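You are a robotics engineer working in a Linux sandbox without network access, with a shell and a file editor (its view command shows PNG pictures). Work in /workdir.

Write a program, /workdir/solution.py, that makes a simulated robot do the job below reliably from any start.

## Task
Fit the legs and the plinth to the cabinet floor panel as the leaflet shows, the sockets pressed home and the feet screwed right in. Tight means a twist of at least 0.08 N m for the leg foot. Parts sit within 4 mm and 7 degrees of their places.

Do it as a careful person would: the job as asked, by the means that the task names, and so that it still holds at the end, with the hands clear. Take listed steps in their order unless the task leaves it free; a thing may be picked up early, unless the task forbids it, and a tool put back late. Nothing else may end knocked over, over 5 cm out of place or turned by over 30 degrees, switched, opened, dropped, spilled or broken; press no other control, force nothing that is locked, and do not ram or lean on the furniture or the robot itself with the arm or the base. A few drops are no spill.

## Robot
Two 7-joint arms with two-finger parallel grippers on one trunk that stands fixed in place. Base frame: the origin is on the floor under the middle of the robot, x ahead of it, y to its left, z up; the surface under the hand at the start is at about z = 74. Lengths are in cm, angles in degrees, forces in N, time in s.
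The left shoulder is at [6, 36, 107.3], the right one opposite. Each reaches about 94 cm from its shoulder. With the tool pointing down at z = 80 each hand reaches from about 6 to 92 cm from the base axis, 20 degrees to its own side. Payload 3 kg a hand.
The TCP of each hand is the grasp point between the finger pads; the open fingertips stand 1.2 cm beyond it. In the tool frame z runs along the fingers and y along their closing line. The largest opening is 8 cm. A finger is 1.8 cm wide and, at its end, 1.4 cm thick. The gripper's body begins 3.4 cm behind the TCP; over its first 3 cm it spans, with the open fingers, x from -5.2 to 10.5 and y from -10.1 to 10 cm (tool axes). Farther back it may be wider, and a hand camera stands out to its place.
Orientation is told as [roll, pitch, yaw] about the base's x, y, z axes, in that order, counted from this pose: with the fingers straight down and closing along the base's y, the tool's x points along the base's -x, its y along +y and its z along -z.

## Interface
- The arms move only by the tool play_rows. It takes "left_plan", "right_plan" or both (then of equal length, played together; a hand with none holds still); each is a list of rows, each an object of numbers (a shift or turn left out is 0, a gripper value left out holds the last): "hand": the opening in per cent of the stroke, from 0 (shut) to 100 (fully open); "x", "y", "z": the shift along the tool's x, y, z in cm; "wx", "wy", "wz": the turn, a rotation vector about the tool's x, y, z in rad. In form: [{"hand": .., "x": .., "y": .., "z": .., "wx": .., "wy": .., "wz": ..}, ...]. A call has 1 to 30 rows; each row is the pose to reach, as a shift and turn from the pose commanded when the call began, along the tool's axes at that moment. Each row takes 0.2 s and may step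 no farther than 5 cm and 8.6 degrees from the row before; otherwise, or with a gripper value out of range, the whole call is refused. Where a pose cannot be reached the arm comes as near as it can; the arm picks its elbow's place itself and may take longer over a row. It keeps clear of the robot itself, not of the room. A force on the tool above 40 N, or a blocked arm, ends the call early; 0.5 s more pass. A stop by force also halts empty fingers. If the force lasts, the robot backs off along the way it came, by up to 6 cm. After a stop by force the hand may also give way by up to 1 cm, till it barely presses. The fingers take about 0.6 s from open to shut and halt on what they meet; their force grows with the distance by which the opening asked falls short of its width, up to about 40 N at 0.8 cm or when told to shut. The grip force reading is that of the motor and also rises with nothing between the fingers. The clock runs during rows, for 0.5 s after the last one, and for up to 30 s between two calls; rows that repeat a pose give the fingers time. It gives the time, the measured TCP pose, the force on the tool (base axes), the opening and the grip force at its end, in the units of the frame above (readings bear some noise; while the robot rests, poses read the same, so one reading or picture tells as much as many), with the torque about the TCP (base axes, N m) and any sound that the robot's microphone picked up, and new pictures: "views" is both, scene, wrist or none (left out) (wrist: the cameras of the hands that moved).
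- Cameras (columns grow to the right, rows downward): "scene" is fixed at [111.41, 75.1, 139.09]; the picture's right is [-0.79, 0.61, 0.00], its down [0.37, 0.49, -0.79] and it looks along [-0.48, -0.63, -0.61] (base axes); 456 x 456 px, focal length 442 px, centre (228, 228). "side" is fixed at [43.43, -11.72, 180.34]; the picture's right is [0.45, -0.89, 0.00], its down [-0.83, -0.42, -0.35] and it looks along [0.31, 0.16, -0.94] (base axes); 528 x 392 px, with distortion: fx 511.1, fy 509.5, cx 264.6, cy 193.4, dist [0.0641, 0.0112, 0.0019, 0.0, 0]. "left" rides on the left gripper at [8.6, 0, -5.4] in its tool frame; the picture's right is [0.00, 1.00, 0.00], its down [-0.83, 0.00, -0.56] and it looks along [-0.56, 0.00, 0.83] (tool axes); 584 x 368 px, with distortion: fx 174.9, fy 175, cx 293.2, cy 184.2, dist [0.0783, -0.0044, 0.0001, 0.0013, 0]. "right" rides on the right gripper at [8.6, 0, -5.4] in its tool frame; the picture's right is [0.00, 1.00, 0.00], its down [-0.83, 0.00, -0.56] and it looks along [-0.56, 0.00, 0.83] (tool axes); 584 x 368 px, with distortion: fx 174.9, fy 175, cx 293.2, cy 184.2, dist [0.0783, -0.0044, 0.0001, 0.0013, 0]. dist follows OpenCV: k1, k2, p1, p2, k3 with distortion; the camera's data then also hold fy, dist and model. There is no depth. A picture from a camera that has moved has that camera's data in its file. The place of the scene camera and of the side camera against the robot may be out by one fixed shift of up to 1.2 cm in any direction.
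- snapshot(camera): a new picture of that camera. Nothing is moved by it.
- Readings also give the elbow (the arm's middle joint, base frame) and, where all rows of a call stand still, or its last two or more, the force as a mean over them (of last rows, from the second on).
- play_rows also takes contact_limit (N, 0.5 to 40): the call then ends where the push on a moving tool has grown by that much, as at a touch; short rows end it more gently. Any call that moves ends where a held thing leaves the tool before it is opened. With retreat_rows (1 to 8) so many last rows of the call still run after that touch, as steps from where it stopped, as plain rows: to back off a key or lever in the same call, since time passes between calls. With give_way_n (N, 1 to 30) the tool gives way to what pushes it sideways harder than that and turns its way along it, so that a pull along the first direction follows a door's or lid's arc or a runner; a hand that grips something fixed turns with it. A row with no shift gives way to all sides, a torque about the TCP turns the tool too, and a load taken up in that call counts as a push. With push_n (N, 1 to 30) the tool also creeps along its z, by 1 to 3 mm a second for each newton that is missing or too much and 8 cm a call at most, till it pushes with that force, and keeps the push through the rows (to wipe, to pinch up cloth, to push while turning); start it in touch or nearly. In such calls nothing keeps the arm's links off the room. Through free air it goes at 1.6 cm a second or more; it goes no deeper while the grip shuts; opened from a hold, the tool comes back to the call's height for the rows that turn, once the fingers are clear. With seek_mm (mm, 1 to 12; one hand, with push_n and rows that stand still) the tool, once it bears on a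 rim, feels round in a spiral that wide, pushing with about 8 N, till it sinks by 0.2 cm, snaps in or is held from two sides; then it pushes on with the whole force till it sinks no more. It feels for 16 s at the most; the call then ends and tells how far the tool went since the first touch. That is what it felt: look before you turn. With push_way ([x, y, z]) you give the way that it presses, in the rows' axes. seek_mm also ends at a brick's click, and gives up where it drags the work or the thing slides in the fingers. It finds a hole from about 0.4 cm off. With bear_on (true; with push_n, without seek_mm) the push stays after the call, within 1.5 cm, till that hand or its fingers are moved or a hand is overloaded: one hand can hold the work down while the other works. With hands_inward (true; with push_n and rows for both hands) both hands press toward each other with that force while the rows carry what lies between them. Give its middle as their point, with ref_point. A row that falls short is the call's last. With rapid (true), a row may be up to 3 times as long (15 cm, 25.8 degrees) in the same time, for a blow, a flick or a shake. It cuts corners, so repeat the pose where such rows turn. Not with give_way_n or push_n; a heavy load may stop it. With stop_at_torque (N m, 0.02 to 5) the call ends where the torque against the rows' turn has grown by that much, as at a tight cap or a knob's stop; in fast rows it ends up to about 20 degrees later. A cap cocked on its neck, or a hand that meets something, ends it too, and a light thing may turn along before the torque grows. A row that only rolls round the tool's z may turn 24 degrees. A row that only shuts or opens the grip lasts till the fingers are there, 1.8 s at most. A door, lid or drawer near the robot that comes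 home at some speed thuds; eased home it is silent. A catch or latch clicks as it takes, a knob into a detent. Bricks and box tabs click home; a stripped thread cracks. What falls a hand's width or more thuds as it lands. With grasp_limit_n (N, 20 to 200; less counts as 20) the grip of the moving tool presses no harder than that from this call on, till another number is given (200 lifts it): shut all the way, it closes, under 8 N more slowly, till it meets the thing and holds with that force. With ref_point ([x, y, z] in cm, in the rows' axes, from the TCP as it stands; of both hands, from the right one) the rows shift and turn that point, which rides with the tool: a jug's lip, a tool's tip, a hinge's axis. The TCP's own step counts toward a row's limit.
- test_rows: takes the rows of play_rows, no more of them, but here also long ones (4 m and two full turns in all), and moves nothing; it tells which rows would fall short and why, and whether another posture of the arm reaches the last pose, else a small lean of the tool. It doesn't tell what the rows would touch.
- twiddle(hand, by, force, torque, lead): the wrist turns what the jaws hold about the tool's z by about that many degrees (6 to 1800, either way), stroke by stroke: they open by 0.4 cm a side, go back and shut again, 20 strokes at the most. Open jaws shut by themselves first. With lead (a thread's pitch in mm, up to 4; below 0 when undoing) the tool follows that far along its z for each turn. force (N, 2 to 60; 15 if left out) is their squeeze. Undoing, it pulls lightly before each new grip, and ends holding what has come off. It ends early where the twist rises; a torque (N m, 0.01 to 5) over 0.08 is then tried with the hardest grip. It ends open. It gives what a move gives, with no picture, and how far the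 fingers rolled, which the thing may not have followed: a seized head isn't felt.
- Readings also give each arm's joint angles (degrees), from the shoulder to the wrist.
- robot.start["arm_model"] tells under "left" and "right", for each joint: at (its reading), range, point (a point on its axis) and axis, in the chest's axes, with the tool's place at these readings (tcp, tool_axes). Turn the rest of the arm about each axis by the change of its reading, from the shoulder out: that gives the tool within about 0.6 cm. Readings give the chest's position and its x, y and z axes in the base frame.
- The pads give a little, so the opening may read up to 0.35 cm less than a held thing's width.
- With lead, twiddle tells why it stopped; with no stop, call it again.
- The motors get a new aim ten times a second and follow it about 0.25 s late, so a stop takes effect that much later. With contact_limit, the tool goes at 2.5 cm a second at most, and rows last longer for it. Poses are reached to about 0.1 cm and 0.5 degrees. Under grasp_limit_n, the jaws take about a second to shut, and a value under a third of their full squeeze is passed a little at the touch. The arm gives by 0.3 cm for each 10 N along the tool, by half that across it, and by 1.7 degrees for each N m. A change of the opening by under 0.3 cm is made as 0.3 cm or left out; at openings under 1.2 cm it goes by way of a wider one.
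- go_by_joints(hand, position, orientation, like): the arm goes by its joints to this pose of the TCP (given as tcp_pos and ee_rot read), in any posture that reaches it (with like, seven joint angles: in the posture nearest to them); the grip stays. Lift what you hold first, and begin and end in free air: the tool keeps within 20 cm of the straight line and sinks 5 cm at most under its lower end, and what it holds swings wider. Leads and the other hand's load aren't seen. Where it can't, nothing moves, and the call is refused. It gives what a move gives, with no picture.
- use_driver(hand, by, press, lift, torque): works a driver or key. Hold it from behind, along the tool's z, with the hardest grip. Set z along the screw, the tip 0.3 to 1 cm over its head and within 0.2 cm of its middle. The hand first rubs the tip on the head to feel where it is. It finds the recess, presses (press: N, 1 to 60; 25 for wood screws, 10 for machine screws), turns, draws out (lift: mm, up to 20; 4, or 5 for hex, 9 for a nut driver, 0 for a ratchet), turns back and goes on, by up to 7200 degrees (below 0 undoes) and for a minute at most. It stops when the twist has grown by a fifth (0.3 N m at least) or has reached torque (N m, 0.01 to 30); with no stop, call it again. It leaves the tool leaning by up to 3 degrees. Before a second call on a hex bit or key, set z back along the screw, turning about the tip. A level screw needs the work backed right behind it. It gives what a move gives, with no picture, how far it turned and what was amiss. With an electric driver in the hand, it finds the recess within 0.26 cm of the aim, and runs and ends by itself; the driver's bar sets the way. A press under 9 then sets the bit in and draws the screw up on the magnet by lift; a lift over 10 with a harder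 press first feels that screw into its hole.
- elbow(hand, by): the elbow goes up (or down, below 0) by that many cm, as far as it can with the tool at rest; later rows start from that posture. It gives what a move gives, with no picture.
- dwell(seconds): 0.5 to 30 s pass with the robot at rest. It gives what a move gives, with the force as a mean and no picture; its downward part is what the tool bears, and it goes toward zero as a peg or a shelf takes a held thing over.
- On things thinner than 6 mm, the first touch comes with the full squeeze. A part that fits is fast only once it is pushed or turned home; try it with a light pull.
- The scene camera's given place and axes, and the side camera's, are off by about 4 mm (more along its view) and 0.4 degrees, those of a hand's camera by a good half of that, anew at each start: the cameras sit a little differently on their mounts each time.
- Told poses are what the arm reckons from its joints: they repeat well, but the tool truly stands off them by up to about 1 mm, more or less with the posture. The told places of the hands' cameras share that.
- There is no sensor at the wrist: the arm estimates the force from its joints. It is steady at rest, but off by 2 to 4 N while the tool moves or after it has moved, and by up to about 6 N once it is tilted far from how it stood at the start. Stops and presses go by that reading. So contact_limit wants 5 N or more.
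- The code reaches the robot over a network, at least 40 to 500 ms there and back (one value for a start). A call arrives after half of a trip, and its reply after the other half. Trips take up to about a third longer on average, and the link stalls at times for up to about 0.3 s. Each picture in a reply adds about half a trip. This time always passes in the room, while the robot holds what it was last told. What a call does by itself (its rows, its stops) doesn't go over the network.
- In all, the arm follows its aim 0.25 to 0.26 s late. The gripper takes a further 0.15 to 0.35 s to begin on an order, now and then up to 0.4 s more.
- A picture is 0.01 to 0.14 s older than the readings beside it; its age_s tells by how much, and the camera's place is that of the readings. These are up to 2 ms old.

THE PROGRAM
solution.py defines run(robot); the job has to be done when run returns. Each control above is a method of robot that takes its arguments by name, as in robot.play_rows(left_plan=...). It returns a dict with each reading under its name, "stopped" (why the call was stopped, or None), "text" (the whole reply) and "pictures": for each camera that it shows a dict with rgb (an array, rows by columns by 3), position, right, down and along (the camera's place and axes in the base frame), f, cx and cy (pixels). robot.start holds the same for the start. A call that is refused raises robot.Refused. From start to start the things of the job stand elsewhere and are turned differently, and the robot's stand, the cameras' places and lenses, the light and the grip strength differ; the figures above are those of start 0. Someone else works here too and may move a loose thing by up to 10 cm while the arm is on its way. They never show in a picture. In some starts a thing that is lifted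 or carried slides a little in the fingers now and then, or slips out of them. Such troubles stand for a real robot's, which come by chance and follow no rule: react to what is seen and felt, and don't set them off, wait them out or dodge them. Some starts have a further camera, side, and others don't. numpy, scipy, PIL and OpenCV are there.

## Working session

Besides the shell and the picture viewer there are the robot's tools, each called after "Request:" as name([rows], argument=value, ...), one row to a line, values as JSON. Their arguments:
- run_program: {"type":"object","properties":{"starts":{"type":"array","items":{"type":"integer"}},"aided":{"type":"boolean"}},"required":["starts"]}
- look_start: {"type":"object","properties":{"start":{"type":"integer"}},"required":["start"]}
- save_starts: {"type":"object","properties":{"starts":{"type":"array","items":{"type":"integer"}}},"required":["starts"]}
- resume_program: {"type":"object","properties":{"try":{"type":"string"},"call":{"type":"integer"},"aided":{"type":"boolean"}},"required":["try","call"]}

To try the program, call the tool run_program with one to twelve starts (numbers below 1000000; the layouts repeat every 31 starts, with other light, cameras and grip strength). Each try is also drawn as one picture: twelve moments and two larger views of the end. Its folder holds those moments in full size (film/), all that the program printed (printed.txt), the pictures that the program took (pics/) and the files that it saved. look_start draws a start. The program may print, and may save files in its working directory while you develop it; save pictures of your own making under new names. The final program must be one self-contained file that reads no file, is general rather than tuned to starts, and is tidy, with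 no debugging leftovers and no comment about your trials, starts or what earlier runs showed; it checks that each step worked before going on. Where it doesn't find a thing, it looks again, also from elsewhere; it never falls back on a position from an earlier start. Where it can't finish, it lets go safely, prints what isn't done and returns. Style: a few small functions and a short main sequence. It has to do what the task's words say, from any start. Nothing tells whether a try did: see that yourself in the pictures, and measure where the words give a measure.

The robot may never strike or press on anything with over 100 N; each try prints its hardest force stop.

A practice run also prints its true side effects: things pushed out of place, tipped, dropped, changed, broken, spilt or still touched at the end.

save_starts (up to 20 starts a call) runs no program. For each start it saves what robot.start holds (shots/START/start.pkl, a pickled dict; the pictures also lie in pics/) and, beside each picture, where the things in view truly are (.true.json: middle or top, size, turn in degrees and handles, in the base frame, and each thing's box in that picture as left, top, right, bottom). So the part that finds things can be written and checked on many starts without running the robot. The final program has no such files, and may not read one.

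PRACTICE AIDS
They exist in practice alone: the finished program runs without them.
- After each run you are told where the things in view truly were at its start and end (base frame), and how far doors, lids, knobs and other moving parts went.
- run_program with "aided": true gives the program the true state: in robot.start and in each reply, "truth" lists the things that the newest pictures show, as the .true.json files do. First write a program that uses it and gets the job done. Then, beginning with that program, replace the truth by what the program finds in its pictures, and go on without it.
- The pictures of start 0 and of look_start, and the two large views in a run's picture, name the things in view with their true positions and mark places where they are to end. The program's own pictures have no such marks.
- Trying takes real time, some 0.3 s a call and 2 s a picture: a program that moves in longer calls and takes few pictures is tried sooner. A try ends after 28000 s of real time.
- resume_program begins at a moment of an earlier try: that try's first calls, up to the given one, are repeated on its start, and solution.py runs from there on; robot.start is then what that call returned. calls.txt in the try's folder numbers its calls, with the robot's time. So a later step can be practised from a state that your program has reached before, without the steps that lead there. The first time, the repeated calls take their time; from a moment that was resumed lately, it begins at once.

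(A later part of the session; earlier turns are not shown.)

```bash
cd /workdir && ls && wc -l src/*.py
```

```text
L.py
__pycache__
base.py
c1.py
c2.py
c3.py
dev.py
devlog.py
e1.py
e10.py
e2.py
e3.py
e4.py
e5.py
e6.py
e7.py
e8.py
e9.py
ed.py
geo.py
h1.py
h10.py
h11.py
h12.py
h13.py
h14.py
h15.py
h16.py
h17.py
h18.py
h19.py
h2.py
h20.py
h21.py
h22.py
h23.py
h24.py
h25.py
h26.py
h27.py
h28.py
h29.py
h3.py
h30.py
h31.py
h32.py
h33.py
h4.py
h5.py
h6.py
h7.py
h8.py
h9.py
lg.sh
lt.sh
m1.py
mk.sh
mont.py
o.png
o1.png
o2.png
p1.py
pics
q.py
runs
shots
solution.py
src
src_v1
src_v2
src_v3
src_v4
start0
t1.py
t10.py
t11.py
t2.py
t3.py
t4.py
t5.py
t6.py
t7.py
t8.py
t9.py
tp.py
tp1.txt
tp2.txt
tt.py
u1.py
u2.py
u3.py
u4.py
u5.py
u6.py
u7.py
v
vm.py
x0.py
x1.py
xd.py
xe.py
xr.py
xs.py
  168 src/a_geometry.py
  375 src/b_vision.py
  153 src/c_arm.py
  258 src/d_bench.py
  146 src/e_plan.py
  334 src/f_steps.py
 1434 total
```

```bash
cd /workdir && cat src/a_geometry.py src/b_vision.py
```

```text
"""Fit four legs and a plinth to a cabinet floor panel, in the order of the leaflet.

Lengths are in cm, angles in degrees, forces in N. Poses are 4 x 4 matrices in the base frame.
"""
import contextlib
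import functools
import itertools
from collections import namedtuple

import cv2
import numpy as np
from numpy.linalg import inv, norm
from scipy import ndimage
from scipy.spatial import ConvexHull
from scipy.spatial.transform import Rotation
from scipy.stats import siegelslopes

# ---------------------------------------------------------------- poses

UP = np.array([0.0, 0.0, 1.0])
FINGERS_DOWN = np.diag([-1.0, 1.0, -1.0, 1.0])


def frame(at=(0, 0, 0), yaw=0, pitch=0, roll=0):
    pose = np.eye(4)
    pose[:3, :3] = Rotation.from_euler('ZXY', [yaw, roll, pitch], degrees=True).as_matrix()
    pose[:3, 3] = at
    return pose


def tool(at, yaw=0, tilt=0):
    """A tool pose; with a tilt the fingers point forward, away from the hand's camera."""
    return frame(at, yaw, -tilt) @ FINGERS_DOWN


def shifted(pose, by):
    return frame(by) @ pose


def raised(pose, by):
    return shifted(pose, by * UP)


def nudged(pose, step, about):
    """The pose after a small shift and turn (six numbers; the turn in rad, about a point)."""
    change = np.eye(4)
    change[:3, :3] = Rotation.from_rotvec(step[3:]).as_matrix()
    change[:3, 3] = step[:3] + about - change[:3, :3] @ about
    return change @ pose


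def place(pose, points):
    return points @ pose[:3, :3].T + pose[:3, 3]


def heading(pose):
    return np.degrees(np.arctan2(pose[1, 0], pose[0, 0]))


def lean(pose):
    return np.degrees(np.arccos(np.clip(abs(pose[2, 2]), 0, 1)))


def angle_between(one, other):
    return np.degrees(np.arccos(np.clip(((one * other)[:3, :3].sum() - 1) / 2, -1, 1)))


def wrap(angle, period=360):
    return (angle + period / 2) % period - period / 2


def unit(vectors):
    return vectors / (norm(vectors, axis=-1, keepdims=True) + 1e-12)


# ---------------------------------------------------------------- shapes

class Solid:
    """A convex piece of a shape, with points strung along its edges; a rim is only a line on a top face."""

    def __init__(self, corners, rim=False):
        self.corners, self.rim = np.array(corners, float), rim
        hull = ConvexHull(self.corners)
        self.planes = np.unique(hull.equations.round(6), axis=0)
        marks = []
        for face, k in np.ndindex(hull.neighbors.shape):
            one, other = hull.equations[[face, hull.neighbors[face, k]], :3]
            if face < hull.neighbors[face, k] and one @ other < 0.9999:
                a, b = self.corners[np.delete(hull.simplices[face], k)]
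                count = max(int(norm(b - a) / (0.25 if rim else 0.35)), 1)
                marks += [(a + (b - a) * (i + 0.5) / count, b - a, one, other) for i in range(count)]
        self.points, self.ways, self.one, self.other = np.transpose(marks, (1, 0, 2))

    def outline(self, eye):
        """The edge points on the outline seen from eye, their outward normals, and whether they are a rim's."""
        sight = self.points - eye
        chosen = (sight * self.one).sum(1) * (sight * self.other).sum(1) < 0
        chosen &= not self.rim or unit(sight.mean(0))[2] < -0.15
        normals = unit(np.cross(self.ways[chosen], sight[chosen]))
        outward = np.sign((normals * (self.one + self.other)[chosen]).sum(1))
        return self.points[chosen], normals * outward[:, None], np.full(len(normals), self.rim)

    def entry(self, eye, points):
        """Where the sight lines to the points enter the solid (1 at the point, inf if never)."""
        slope = (points - eye) @ self.planes[:, :3].T + 1e-12
        cross = -(self.planes[:, :3] @ eye + self.planes[:, 3]) / slope
        first = np.where(slope < 0, cross, 0).max(1)
        return np.where(first < np.where(slope > 0, cross, np.inf).min(1), first, np.inf)

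    def depth(self, points):
        """Roughly how far inside the points lie; below zero outside."""
        return -(points @ self.planes[:, :3].T + self.planes[:, 3]).max(-1)


def box(xs, ys, zs, rim=False):
    return Solid(list(itertools.product(xs, ys, zs)), rim)


def rod(radii, zs, y=0, sides=24, rim=False):
    turns = np.arange(sides) * 2 * np.pi / sides
    return Solid([(r * np.cos(a), y + r * np.sin(a), z) for a in turns for r, z in np.broadcast(radii, zs)], rim)


TABLE, PANEL_TOP, TRAY_TOP = 74.0, 75.8, 76.4
SAFE_LEVEL = 91.0  # no part stands higher
PANEL_HALF = (14.6, 13.2)
LEGS = [(7.5, 8.8), (7.5, -8.8), (-9.7, 8.8), (-9.7, -8.8)]  # the first two at the green edge
PEG = 1.6

# Each shape stands as it does when fitted, with its x toward the green edge.
SHAPES = {
    'socket': [box((-2.17, 2.17), (-2.77, 2.77), (0, 0.4)), rod(2.02, (0.4, 2.6)),
               rod(0.4, (-1.1, 0), y=PEG, sides=8), rod(0.4, (-1.1, 0), y=-PEG, sides=8),
               rod(1.5, (2.59, 2.6), sides=6, rim=True)],
    'tube': [rod(1.48, (0.05, 2.15), sides=6), rod((1.6, 1.6, 1.42), (2.15, 11.4, 11.6))],
    'clip': [rod(2.06, (0, 1.4)), box((1.9, 3.5), (-0.28, 0.28), (0, 1.4)), box((3.5, 3.75), (-1, 1), (0, 1.4)),
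             rod(1.64, (1.39, 1.4), sides=32, rim=True), rod(2.06, (1.39, 1.4), rim=True),
             box((2.2, 3.4), (-0.28, 0.28), (1.39, 1.4), rim=True), box((3.5, 3.75), (-1, 1), (1.39, 1.4), rim=True)],
    'foot': [rod(1.0, (0, 2.2), sides=12), rod(2.62, (2.2, 3.5))],
    'plinth': [box((-0.8, 0.8), (-13.2, 13.2), (0, 14.5)),
               box((-1.7, -0.8), (7.3, 10.3), (1.85, 4.5)), box((-1.7, -0.8), (-10.3, -7.3), (1.85, 4.5))],
    'panel': [box((-PANEL_HALF[0], PANEL_HALF[0]), (-PANEL_HALF[1], PANEL_HALF[1]), (TABLE - PANEL_TOP, 0))],
    'spigot': [rod(1.48, (0.05, 2.15), sides=6)],
    'finger': [Solid([(x, y, z) for x in (-1, 1) for z, thick in ((1.3, 1.5), (-3.4, 3)) for y in (0, thick)])],
    'holes': [rod(0.47, (-0.01, 0), y=y, sides=12) for y in (PEG, -PEG)],
}

# count: how many there are; grip: the least and most width between the jaws; tips: the fingertips' height on the
# part; period: the turn after which it fits again. Heights over the panel: entry, where it meets
# what takes it; release, where the hand lets go; home, where it ends. hover: how far over its
# entry it is held for a last look.
Kind = namedtuple('Kind', 'count grip tips tilts period hover entry release home')
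KINDS = {
    'socket': Kind(4, (3.3, 4.4), 0.7, (0, 12, 25, 38), 180, 6, 1.1, 0, 0),
    'tube': Kind(4, (2.8, 3.5), 7.75, (0, 12, 24, 36, 48), 60, 4.5, 2.6, 0.4, 0.4),
    'clip': Kind(2, (5.4, 6.1), 0.25, (0, 8), 360, 5, 12, 7.9, 2.6),
    'foot': Kind(4, (4.8, 5.6), 2.2, (0, 14, 28, 40, 52), 15, 4.5, 12, 11.45, 9.85),
    'plinth': Kind(1, (1.2, 1.9), 10.7, (0, 5), 360, 4, 4, 0, 0),
}


def over_panel(panel, points):
    return (abs(place(inv(panel), points)[..., :2]) < PANEL_HALF).all(-1)


def seat(kind, leg, height):
    """Where a part goes, in the panel's frame, at a height over the panel."""
    return frame((LEGS[0][0] + 4.72, 0, height) if kind == 'plinth' else (*LEGS[leg], height))
# ---------------------------------------------------------------- seeing

class Camera:
    """What is learnt about a hand camera: how it sits on its mount, and its white."""

    def __init__(self):
        self.mount = np.eye(4)
        self.white = None


class View:
    """One picture of a hand camera, in balanced colours."""
    CLEAR_ROWS = 228  # the fingers stand below this row

    def __init__(self, picture, camera):
        self.camera = camera
        self.told = np.eye(4)
        self.told[:3] = np.transpose([picture[key] for key in ('right', 'down', 'along', 'position')])
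        self.focus = np.array([picture['f'], picture.get('fy', picture['f'])])
        self.centre = np.array([picture['cx'], picture['cy']])
        self.lens = picture.get('dist', np.zeros(5))
        rgb = cv2.GaussianBlur(np.float32(picture['rgb']), (0, 0), 0.7)
        if camera.white is None:
            camera.white = white_of(rgb)
        self.rgb = rgb / camera.white / rgb.mean()
        self.light = self.rgb.mean(2)
        self.blue = self.rgb[..., 2] - self.rgb[..., 0]
        self.cues = np.dstack([self.light, 2 * abs(self.blue)])  # all round is lighter or more coloured than a part

    @property
    def pose(self):
        return self.told @ self.camera.mount

    @property
    def eye(self):
        return self.pose[:3, 3]

    def project(self, points):
        x, y, z = np.moveaxis(place(inv(self.pose), points), -1, 0)
        x, y = np.clip([x, y] / np.maximum(z, 0.01), -2.2, 2.2)
        k1, k2, p1, p2, k3 = self.lens
        r = x * x + y * y
        bulge = 1 + r * (k1 + r * (k2 + r * k3)) + 2 * (p1 * y + p2 * x)
        return np.stack([x * bulge + p2 * r, y * bulge + p1 * r], -1) * self.focus + self.centre

    def sample(self, image, points, rows=CLEAR_ROWS):
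        """The image's values at these points of the room; NaN where they are out of sight."""
        spots = np.float32(self.project(points)).reshape(-1, 2)
        sheet = np.resize(spots, (len(spots) // 256 + 1, 256, 2))
        values = cv2.remap(image[:rows], sheet, None, cv2.INTER_LINEAR, borderValue=(np.nan,) * 4)
        return values.reshape(-1, *image.shape[2:])[:len(spots)].reshape(points.shape[:-1] + image.shape[2:])

    def on_level(self, points, level):
        """Where the sight lines through the points meet a level."""
        sight = points - self.eye
        return self.eye + sight * (level - self.eye[2]) / np.minimum(sight[..., 2:], -1e-3)

    def bare(self, points, panel):
        """Whether bare table, tray or panel shows at the points, so that nothing stands there."""
        blue, light = self.sample(self.blue, points), self.sample(self.light, points)
        on_panel = over_panel(panel, self.on_level(points, PANEL_TOP))
        return (blue > 0.13 * (light + 0.4)) | (-blue > 0.21 * (light + 0.3)) | (on_panel & (light > 0.95))


def white_of(rgb):
    """The colour cast of a picture, from its bright and nearly grey pixels."""
    pixels = rgb.reshape(-1, 3)
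    pixels = pixels[pixels.max(1) < 245]
    pixels = pixels[pixels.min(1) > np.percentile(pixels.min(1), 75)]
    return np.float32(np.median(pixels / pixels.mean(1, keepdims=True), 0) / [1.02, 1.01, 0.97])


def edges(view, kind, pose, reach, others=(), rows=View.CLEAR_ROWS, ground=0):
    """Look for a shape's outline within reach (cm) of where the pose puts it.

    Gives, for each point of the outline in sight: the point, its outward normal, how far out
    the picture's edge lies, the size of a pixel there and the edge's strength.
    """
    eye = place(inv(pose), view.eye)
    points, normals, rims = map(np.concatenate, zip(*(solid.outline(eye) for solid in SHAPES[kind])))
    points, normals = place(pose, points), normals @ pose[:3, :3].T
    free = points[:, 2] > ground - 0.25
    for other, at in ((kind, pose), *others):
        back = inv(at)
        beside = place(back, points + normals * (0.08 if at is pose else 0.25))
        for solid in SHAPES[other]:
            entry = solid.entry(place(back, view.eye), beside)
            clear = view.eye[2] + np.minimum(entry, 1e3) * (points[:, 2] - view.eye[2]) < ground
            free &= clear | rims & (at is pose or entry > 1)
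    points, normals, rims = points[free], normals[free], rims[free]
    pixel = norm(points - view.eye, axis=1) / view.focus[0]
    span = np.maximum(reach, 1.5 * pixel)[:, None] * np.linspace(-1, 1, 15)
    line = points[:, None] + normals[:, None] * span[..., None]
    half = normals[:, None] * pixel[:, None, None] * 0.7
    outer, inner = view.sample(view.cues, np.array([line + half, line - half]), rows)
    rise = norm(np.where(rims[:, None, None] | (outer > inner), outer - inner, 0 * outer * inner), axis=-1)
    seen = ~np.isnan(rise).any(1)
    rise, span = rise[seen], span[seen]
    index = np.arange(len(rise))
    best = np.clip((rise * (1 - 0.3 * np.linspace(-1, 1, 15) ** 2)).argmax(1), 1, 13)
    before, peak, after = (rise[index, best + k] for k in (-1, 0, 1))
    between = np.clip((after - before) / np.maximum(4 * peak - 2 * before - 2 * after, 1e-6), -1, 1)
    offsets = span[index, best] + between * span[:, -1] / 7
    return points[seen], normals[seen], offsets, pixel[seen], np.clip(peak / 0.1, 0, 1)


def slopes(points, normals, about):
    """How each outline point moves along its normal under a small shift and turn."""
    return np.hstack([normals, np.cross(points - about, normals)])


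def trust(offsets, pixel, strength, reach):
    return strength / (1 + (offsets / np.maximum(reach / 3, pixel / 2)) ** 2) ** 2 / (2 * pixel) ** 2


def fit(measure, pose, freedom, pivot=None, reaches=(0.7, 0.7, 0.4, 0.4, 0.2, 0.2), fewest=25):
    """Move a pose till its outline lies on the pictures' edges.

    measure(pose, reach) lists edges; freedom tells how far the pose may be out along (cm) and
    about (degrees) the axes of the pivot. Gives the pose and the share of the outline that is met.
    """
    pivot = frame(pose[:3, 3]) if pivot is None else pivot
    spread = np.kron(np.eye(2), pivot[:3, :3]) * np.r_[freedom[:3], np.radians(freedom[3:])]
    moved = np.zeros(6)
    for reach in reaches:
        points, normals, offsets, pixel, strength = map(np.concatenate, zip(*measure(pose, reach)))
        slope = slopes(points, normals, pivot[:3, 3]) @ spread
        weighted = slope.T * trust(offsets, pixel, strength, reach)
        step = np.linalg.solve(weighted @ slope + np.eye(6), weighted @ offsets - moved)
        moved += step
        pose = nudged(pose, spread @ step, pivot[:3, 3])
    met = strength * (abs(offsets - slope @ step) < 0.04 + 0.6 * pixel)
    return pose, met.sum() / max(len(met), fewest)


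def calibrate(views, panel):
    """Find the panel's pose and how the cameras sit on their mounts from the panel's holes."""
    cameras = list({view.camera: None for view in views})
    spread = np.r_[2, 2, 0.01, 0, 0, 0.1, np.tile([0.3, 0.3, 0.3, 0.007, 0.007, 0.007], len(cameras))]
    moved = np.zeros(len(spread))
    for reach in (0.7, 0.7, 0.5, 0.5, 0.3, 0.3, 0.2, 0.2):
        matrix, pull, met = np.eye(len(spread)), -moved, []
        for view, leg in itertools.product(views, LEGS):
            points, normals, offsets, pixel, strength = edges(view, 'holes', panel @ frame((*leg, 0)), reach)
            slope = np.zeros((len(points), len(spread)))
            slope[:, :6] = slopes(points, normals, panel[:3, 3])
            first = 6 + 6 * cameras.index(view.camera)
            slope[:, first:first + 6] = -slopes(points, normals, view.eye) @ np.kron(np.eye(2), view.pose[:3, :3])
            weighted = (slope * spread).T * trust(offsets, pixel, strength, reach) * 4
            matrix, pull = matrix + weighted @ (slope * spread), pull + weighted @ offsets
            met += list(strength * (abs(offsets) < 0.04 + 0.6 * pixel))
        step = np.linalg.solve(matrix, pull)
        moved += step
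        panel_step, *camera_steps = (spread * step).reshape(-1, 6)
        panel = nudged(panel, panel_step, panel[:3, 3])
        for camera, change in zip(cameras, camera_steps):
            camera.mount = camera.mount @ nudged(np.eye(4), change, np.zeros(3))
    return panel, sum(met) / max(len(met), 100)


class Grid:
    """Cells over the bench, at a list of levels."""
    LOW, HIGH = np.array([42.0, -55.0]), np.array([102.0, 70.0])

    def __init__(self, size, levels):
        self.size, self.levels = size, np.array(levels, float)
        xs, ys = (np.arange(low, high, size) for low, high in zip(self.LOW, self.HIGH))
        self.points = np.stack(np.meshgrid(xs, ys, self.levels, indexing='ij'), -1)

    def cells(self, points):
        """The indices of the cells under the points."""
        steps = np.round((points[:, :2] - self.LOW) / self.size).astype(int)
        return tuple(np.clip(steps, 0, np.subtract(self.points.shape[:2], 1)).T)

    def mean(self, values, cells, marks):
        """For each cell (two indices) the mean of the values at the marks (dx, dy, z) around it."""
        steps = np.round(marks[:, :2] / self.size).astype(int)
        level = abs(marks[:, 2:] - self.levels).argmin(1)
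        flat = (cells[:, :1] + steps[:, 0]) * values.shape[1] + cells[:, 1:] + steps[:, 1]
        return values.take(flat * values.shape[2] + level, mode='clip').mean(1)

    def heights(self, things, margin, ground=0):
        """A map of the highest of the things (kind and pose) within a margin of each cell."""
        heights = np.zeros(self.points.shape[:2], np.float32) + np.float32(ground)
        for corners in (place(pose, solid.corners) for kind, pose in things for solid in SHAPES[kind]):
            outline = cv2.convexHull(np.int32((corners[:, 1::-1] - self.LOW[::-1]) / self.size * 16))
            heights = np.maximum(heights, cv2.fillConvexPoly(0 * heights, outline, corners[:, 2].max(), shift=4))
        size = 2 * round(margin / self.size) + 1
        return cv2.dilate(heights, cv2.getStructuringElement(cv2.MORPH_ELLIPSE, (size, size)))


def spot_panel(views):
    """Search the bench for a white board with a green far edge. Gives a rough pose and a score."""
    grid = Grid(0.4, [PANEL_TOP])
    white, green = np.zeros((2, *grid.points.shape[:3]))
    for view in views:
        red, mid, blue = np.moveaxis(view.rgb, 2, 0)
        plain = (view.rgb.min(2) > 1) & (abs(view.blue) < 0.15 * view.light)
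        white = np.fmax(white, view.sample(np.float32(plain), grid.points))
        green = np.fmax(green, view.sample(np.clip((mid - np.maximum(red, blue)) * 8, 0, 1), grid.points))
    along = np.linspace(-0.9, 0.9, 12)

    def outline(margin):
        x, y = np.add(PANEL_HALF, margin)
        return [(-x, y * t, 0) for t in along] + [(x * t, side * y, 0) for t in along for side in (1, -1)]
    stripe = [(PANEL_HALF[0] - 0.4, PANEL_HALF[1] * t, 0) for t in along]
    cells = np.argwhere(ndimage.uniform_filter(white[..., 0], 51) > 0.5)
    best = (np.eye(4), 0)
    for yaw in range(-40, 41) if len(cells) else ():
        inner, outer, edge = (place(frame(yaw=yaw), np.array(m)) for m in (outline(-0.5), outline(0.7), stripe))
        score = grid.mean(white, cells, inner) - grid.mean(white, cells, outer) + grid.mean(green, cells, edge)
        if score.max() / 2 > best[1]:
            best = frame(grid.points[(*cells[score.argmax()], 0)], yaw), score.max() / 2
    return best


def carve(views, panel, grid):
    """1 in the cells where something may stand, 0 where a picture sees past to bare ground."""
    filled = np.zeros(grid.points.shape[:3], np.float32)
    for row, points in zip(np.array_split(filled, 8), np.array_split(grid.points, 8)):
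        points = points.reshape(-1, 3)
        left, sightings = np.arange(len(points)), np.zeros(len(points))
        for view in views:
            sightings[left] += ~np.isnan(view.sample(view.light, points[left]))
            left = left[~view.bare(points[left], panel)]
        row.flat[left] = np.where(sightings[left] > 1, 1, 0.5)
    return filled


def corners_of(kind, pose):
    return place(pose, np.vstack([solid.corners for solid in SHAPES[kind]]))


def points_of(kind):
    return np.vstack([solid.points for solid in SHAPES[kind]])


def middle(kind, pose):
    corners = corners_of(kind, np.eye(4))
    return place(pose, (corners.min(0) + corners.max(0)) / 2)


def resting(kind, ground, pitch=0, spin=0):
    """The pose of a part that rests on the ground, turned over so far, its middle over the origin."""
    pose = frame(pitch=pitch) @ frame(yaw=spin)
    return shifted(pose, [*-middle(kind, pose)[:2], ground - corners_of(kind, pose)[:, 2].min()])


def ground_under(kind, pose):
    """The level that hides what is below it of a part: pegs, spigots and studs stand in holes."""
    return min(pose[2, 3] + 2.1 * (kind in ('tube', 'foot')), TRAY_TOP) if pose[2, 2] > 0.99 else TABLE


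# The ways a loose part can lie: its kind, its pose at heading 0, the headings that look different,
# and how far it may be off that pose.
FIXED, LEVEL, ANYHOW = (0.1, 0.1, 0.3, 0.1, 0.1, 2), (1, 1, 0.03, 0.3, 0.3, 15), (1, 1, 1, 20, 20, 20)
LAID_OUT = [
    ('socket', frame(TRAY_TOP * UP), range(0, 180, 15), LEVEL),
    ('tube', frame((TRAY_TOP - 2.02) * UP), [0], LEVEL),
    ('foot', frame((TRAY_TOP - 2.02) * UP), [0], LEVEL),
    ('foot', resting('foot', TABLE, 55), range(0, 360, 20), LEVEL),
    ('clip', resting('clip', TRAY_TOP), range(0, 360, 15), LEVEL),
    ('plinth', frame(TRAY_TOP * UP), range(0, 180, 3), LEVEL),
]
FALLEN = [(kind, resting(kind, ground, pitch, spin), range(0, 360, step), ANYHOW)
          for kind, pitches, spins, step in (('socket', (5, 30, 55, 85, 115, 150, 175), (0, 45, 90, 135), 30),
                                             ('tube', (0, 20, 70, 90, 110), [0], 10),
                                             ('foot', (0, 30, 55, 90, 125, 150, 180), [0], 30),
                                             ('clip', (0, 30), (0, 90, 180, 270), 20))
          for ground, pitch, spin in itertools.product((TABLE, 75.4, TRAY_TOP), pitches, spins)]
LEVELS = [74.7, 75.3, 76.0, 76.7, 77.5, 78.5, 79.3, 80.2, 82.5, 85.2, 89]


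def stencil(kind, pose):
    """Points inside a part that lies so, and points of the free space round it."""
    span, gap = (17, 2.2) if kind == 'plinth' else (7.5, 0.5)
    flat = np.arange(-span, span, 0.3)
    points = np.stack(np.meshgrid(flat, flat, LEVELS, indexing='ij'), -1)
    own = place(inv(pose), points)
    inside = np.max([solid.depth(own) for solid in SHAPES[kind]], 0) > 0.05
    inside &= points[..., 2] > (78 if kind == 'plinth' else ground_under(kind, pose))  # a plinth mirrors the tray
    shaded = np.maximum.accumulate(inside[..., ::-1], 2)[..., ::-1]
    away = ndimage.distance_transform_edt(~shaded, (0.3, 0.3, 9))
    if kind == 'clip':
        inside &= norm(own[..., :2], axis=-1) > 1.6
    round_it = (away > gap) & (away < gap + 0.6) & inside.any((0, 1))
    return [marks[np.linspace(0, len(marks) - 1, 101).astype(int)] for marks in (points[inside], points[round_it])]


def guesses(filled, grid, stances, known):
    """Score, kind, pose and freedom where the filled cells look like a part, the best few of each stance."""
    low = filled[..., 3:7].mean(2)
    unseen = ndimage.maximum_filter(ndimage.uniform_filter(low, 25) > 0.85, 17)
    lumps = ndimage.uniform_filter(np.max([low, filled[..., 7], filled[..., :2].mean(2) / 2], 0), 11) > 0.1
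    cells = np.argwhere(lumps & ~unseen & (grid.heights(known, 0.9) == 0))
    for kind, stance, yaws, freedom in stances if len(cells) else ():
        inner, outer = stencil(kind, stance)
        scores = np.array([2 * grid.mean(filled, cells, place(frame(yaw=yaw), inner)) - 1
                           - grid.mean(filled, cells, place(frame(yaw=yaw), outer)) for yaw in yaws])
        for _ in range(7):
            turn, cell = np.unravel_index(scores.argmax(), scores.shape)
            if scores[turn, cell] < 0.2:
                break
            spot = frame([*grid.points[(*cells[cell], 0)][:2], 0], yaws[turn])
            yield scores[turn, cell], kind, spot @ stance, freedom
            scores[:, norm(cells - cells[cell], axis=1) * grid.size < 3] = 0


def fit_part(views, kind, pose, others, freedom):
    """Refine a part's pose in the nearest pictures that show it. Gives the pose and its quality."""
    centre = middle(kind, pose)
    views = sorted(views, key=lambda view: (np.isnan(view.sample(view.light, centre)), norm(view.eye - centre)))[:6]

    def measure(at, reach):
        return [edges(view, kind, at, reach, others, ground=ground_under(kind, at)) for view in views]
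    if kind == 'plinth':
        pose = fit(measure, pose, freedom, reaches=(1.5, 1.5, 1, 1))[0]
        pose = max((pose, pose @ frame(yaw=180)), key=lambda at: channel_shine(views, at))
    return fit(measure, pose, freedom, frame(centre))


def channel_shine(views, plinth):
    """How much brighter the plinth is where its metal channels should be than above them."""
    lips = np.array([(-1.7, side * y, z) for side in (1, -1) for y in (7.8, 9.8) for z in (2.7, 3.7)])
    shine = [view.sample(view.light, place(plinth, lips)) - view.sample(view.light, place(plinth, lips + (0.9, 0, 3.5)))
             for view in views if place(inv(plinth), view.eye)[0] < -6]
    return np.nansum(shine) / (np.isfinite(shine).sum() + 1)


def plinth_top(view):
    """Two points on the middle line of a held plinth's top face, ranged by how wide that looks."""
    rights, downs = np.arange(0.05, 0.7, 0.002), np.linspace(-0.28, 0.22, 40)
    rays = np.stack(np.broadcast_arrays(rights, downs[:, None], 1), -1)
    widths = 0
    for side in (1, -1):
        cues = view.sample(view.cues, place(view.pose, rays * (side, 1, 1)), rows=330)
        rise = norm(ndimage.gaussian_filter1d(cues, 2, axis=1, order=1), axis=-1)
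        peaks = (rise > 0.005 + 4 * np.median(rise[:, :30])) & (rise > np.roll(rise, -1, 1))
        widths += np.polyval(siegelslopes(rights[peaks.argmax(1)], downs), downs[[0, -1]])
    return place(view.pose, np.c_[(0, 0), downs[[0, -1]], (1, 1)] * 1.6 / widths[:, None])


def best_fit(views, kind, pose, others, freedom):
    """Fit a part and, while the fit is not good, try again with it turned or shifted."""
    yaws = {'socket': (13, -13, 26, -26, 60, -60), 'clip': range(15, 360, 15), 'plinth': ()}.get(kind, (13, -13))
    steps = [(0, 1.5, 0), (0, -1.5, 0)] if kind == 'plinth' else np.kron(np.eye(3)[:2], [[0.4], [-0.4]])
    best = fit_part(views, kind, pose, others, freedom)
    for changes in ([frame(yaw=yaw) for yaw in yaws], [frame(step) for step in steps]):
        for start in [best[0] @ change for change in changes]:
            if 0.2 < best[1] < 0.85:
                other = fit_part(views, kind, start, others, freedom)
                best = other if other[1] > best[1] + 0.02 else best
    return best


def find_parts(views, panel, stances, known, least=0.5):
    """Find the parts, as kind and pose, that are lacking among the known ones."""
    grid = Grid(0.3, LEVELS)
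    filled, found = carve(views, panel, grid), []

    def lacking(kind):
        return sum(other[0] == kind for other in known + found) < KINDS[kind].count

    def apart(kind, pose):
        return all(norm((middle(kind, pose) - middle(*other[:2]))[:2]) > 3 for other in known + found)
    for refine in (fit_part, best_fit):
        others = [thing[:2] for thing in known + found]
        likely = guesses(filled, grid, [stance for stance in stances if lacking(stance[0])], others)
        tried = [(score, kind, *refine(views, kind, pose, others, freedom), freedom)
                 for score, kind, pose, freedom in sorted(likely, key=lambda guess: -guess[0])[:40]]
        for _, kind, pose, quality, freedom in sorted(tried, key=lambda guess: -guess[3] - guess[0] / 2):
            if quality > least and lacking(kind) and apart(kind, pose):
                found.append((kind, pose, freedom))
    return [(kind, best_fit(views, kind, pose, known + [other[:2] for other in found if other[1] is not pose], freedom)[0])
            for kind, pose, freedom in found]
```

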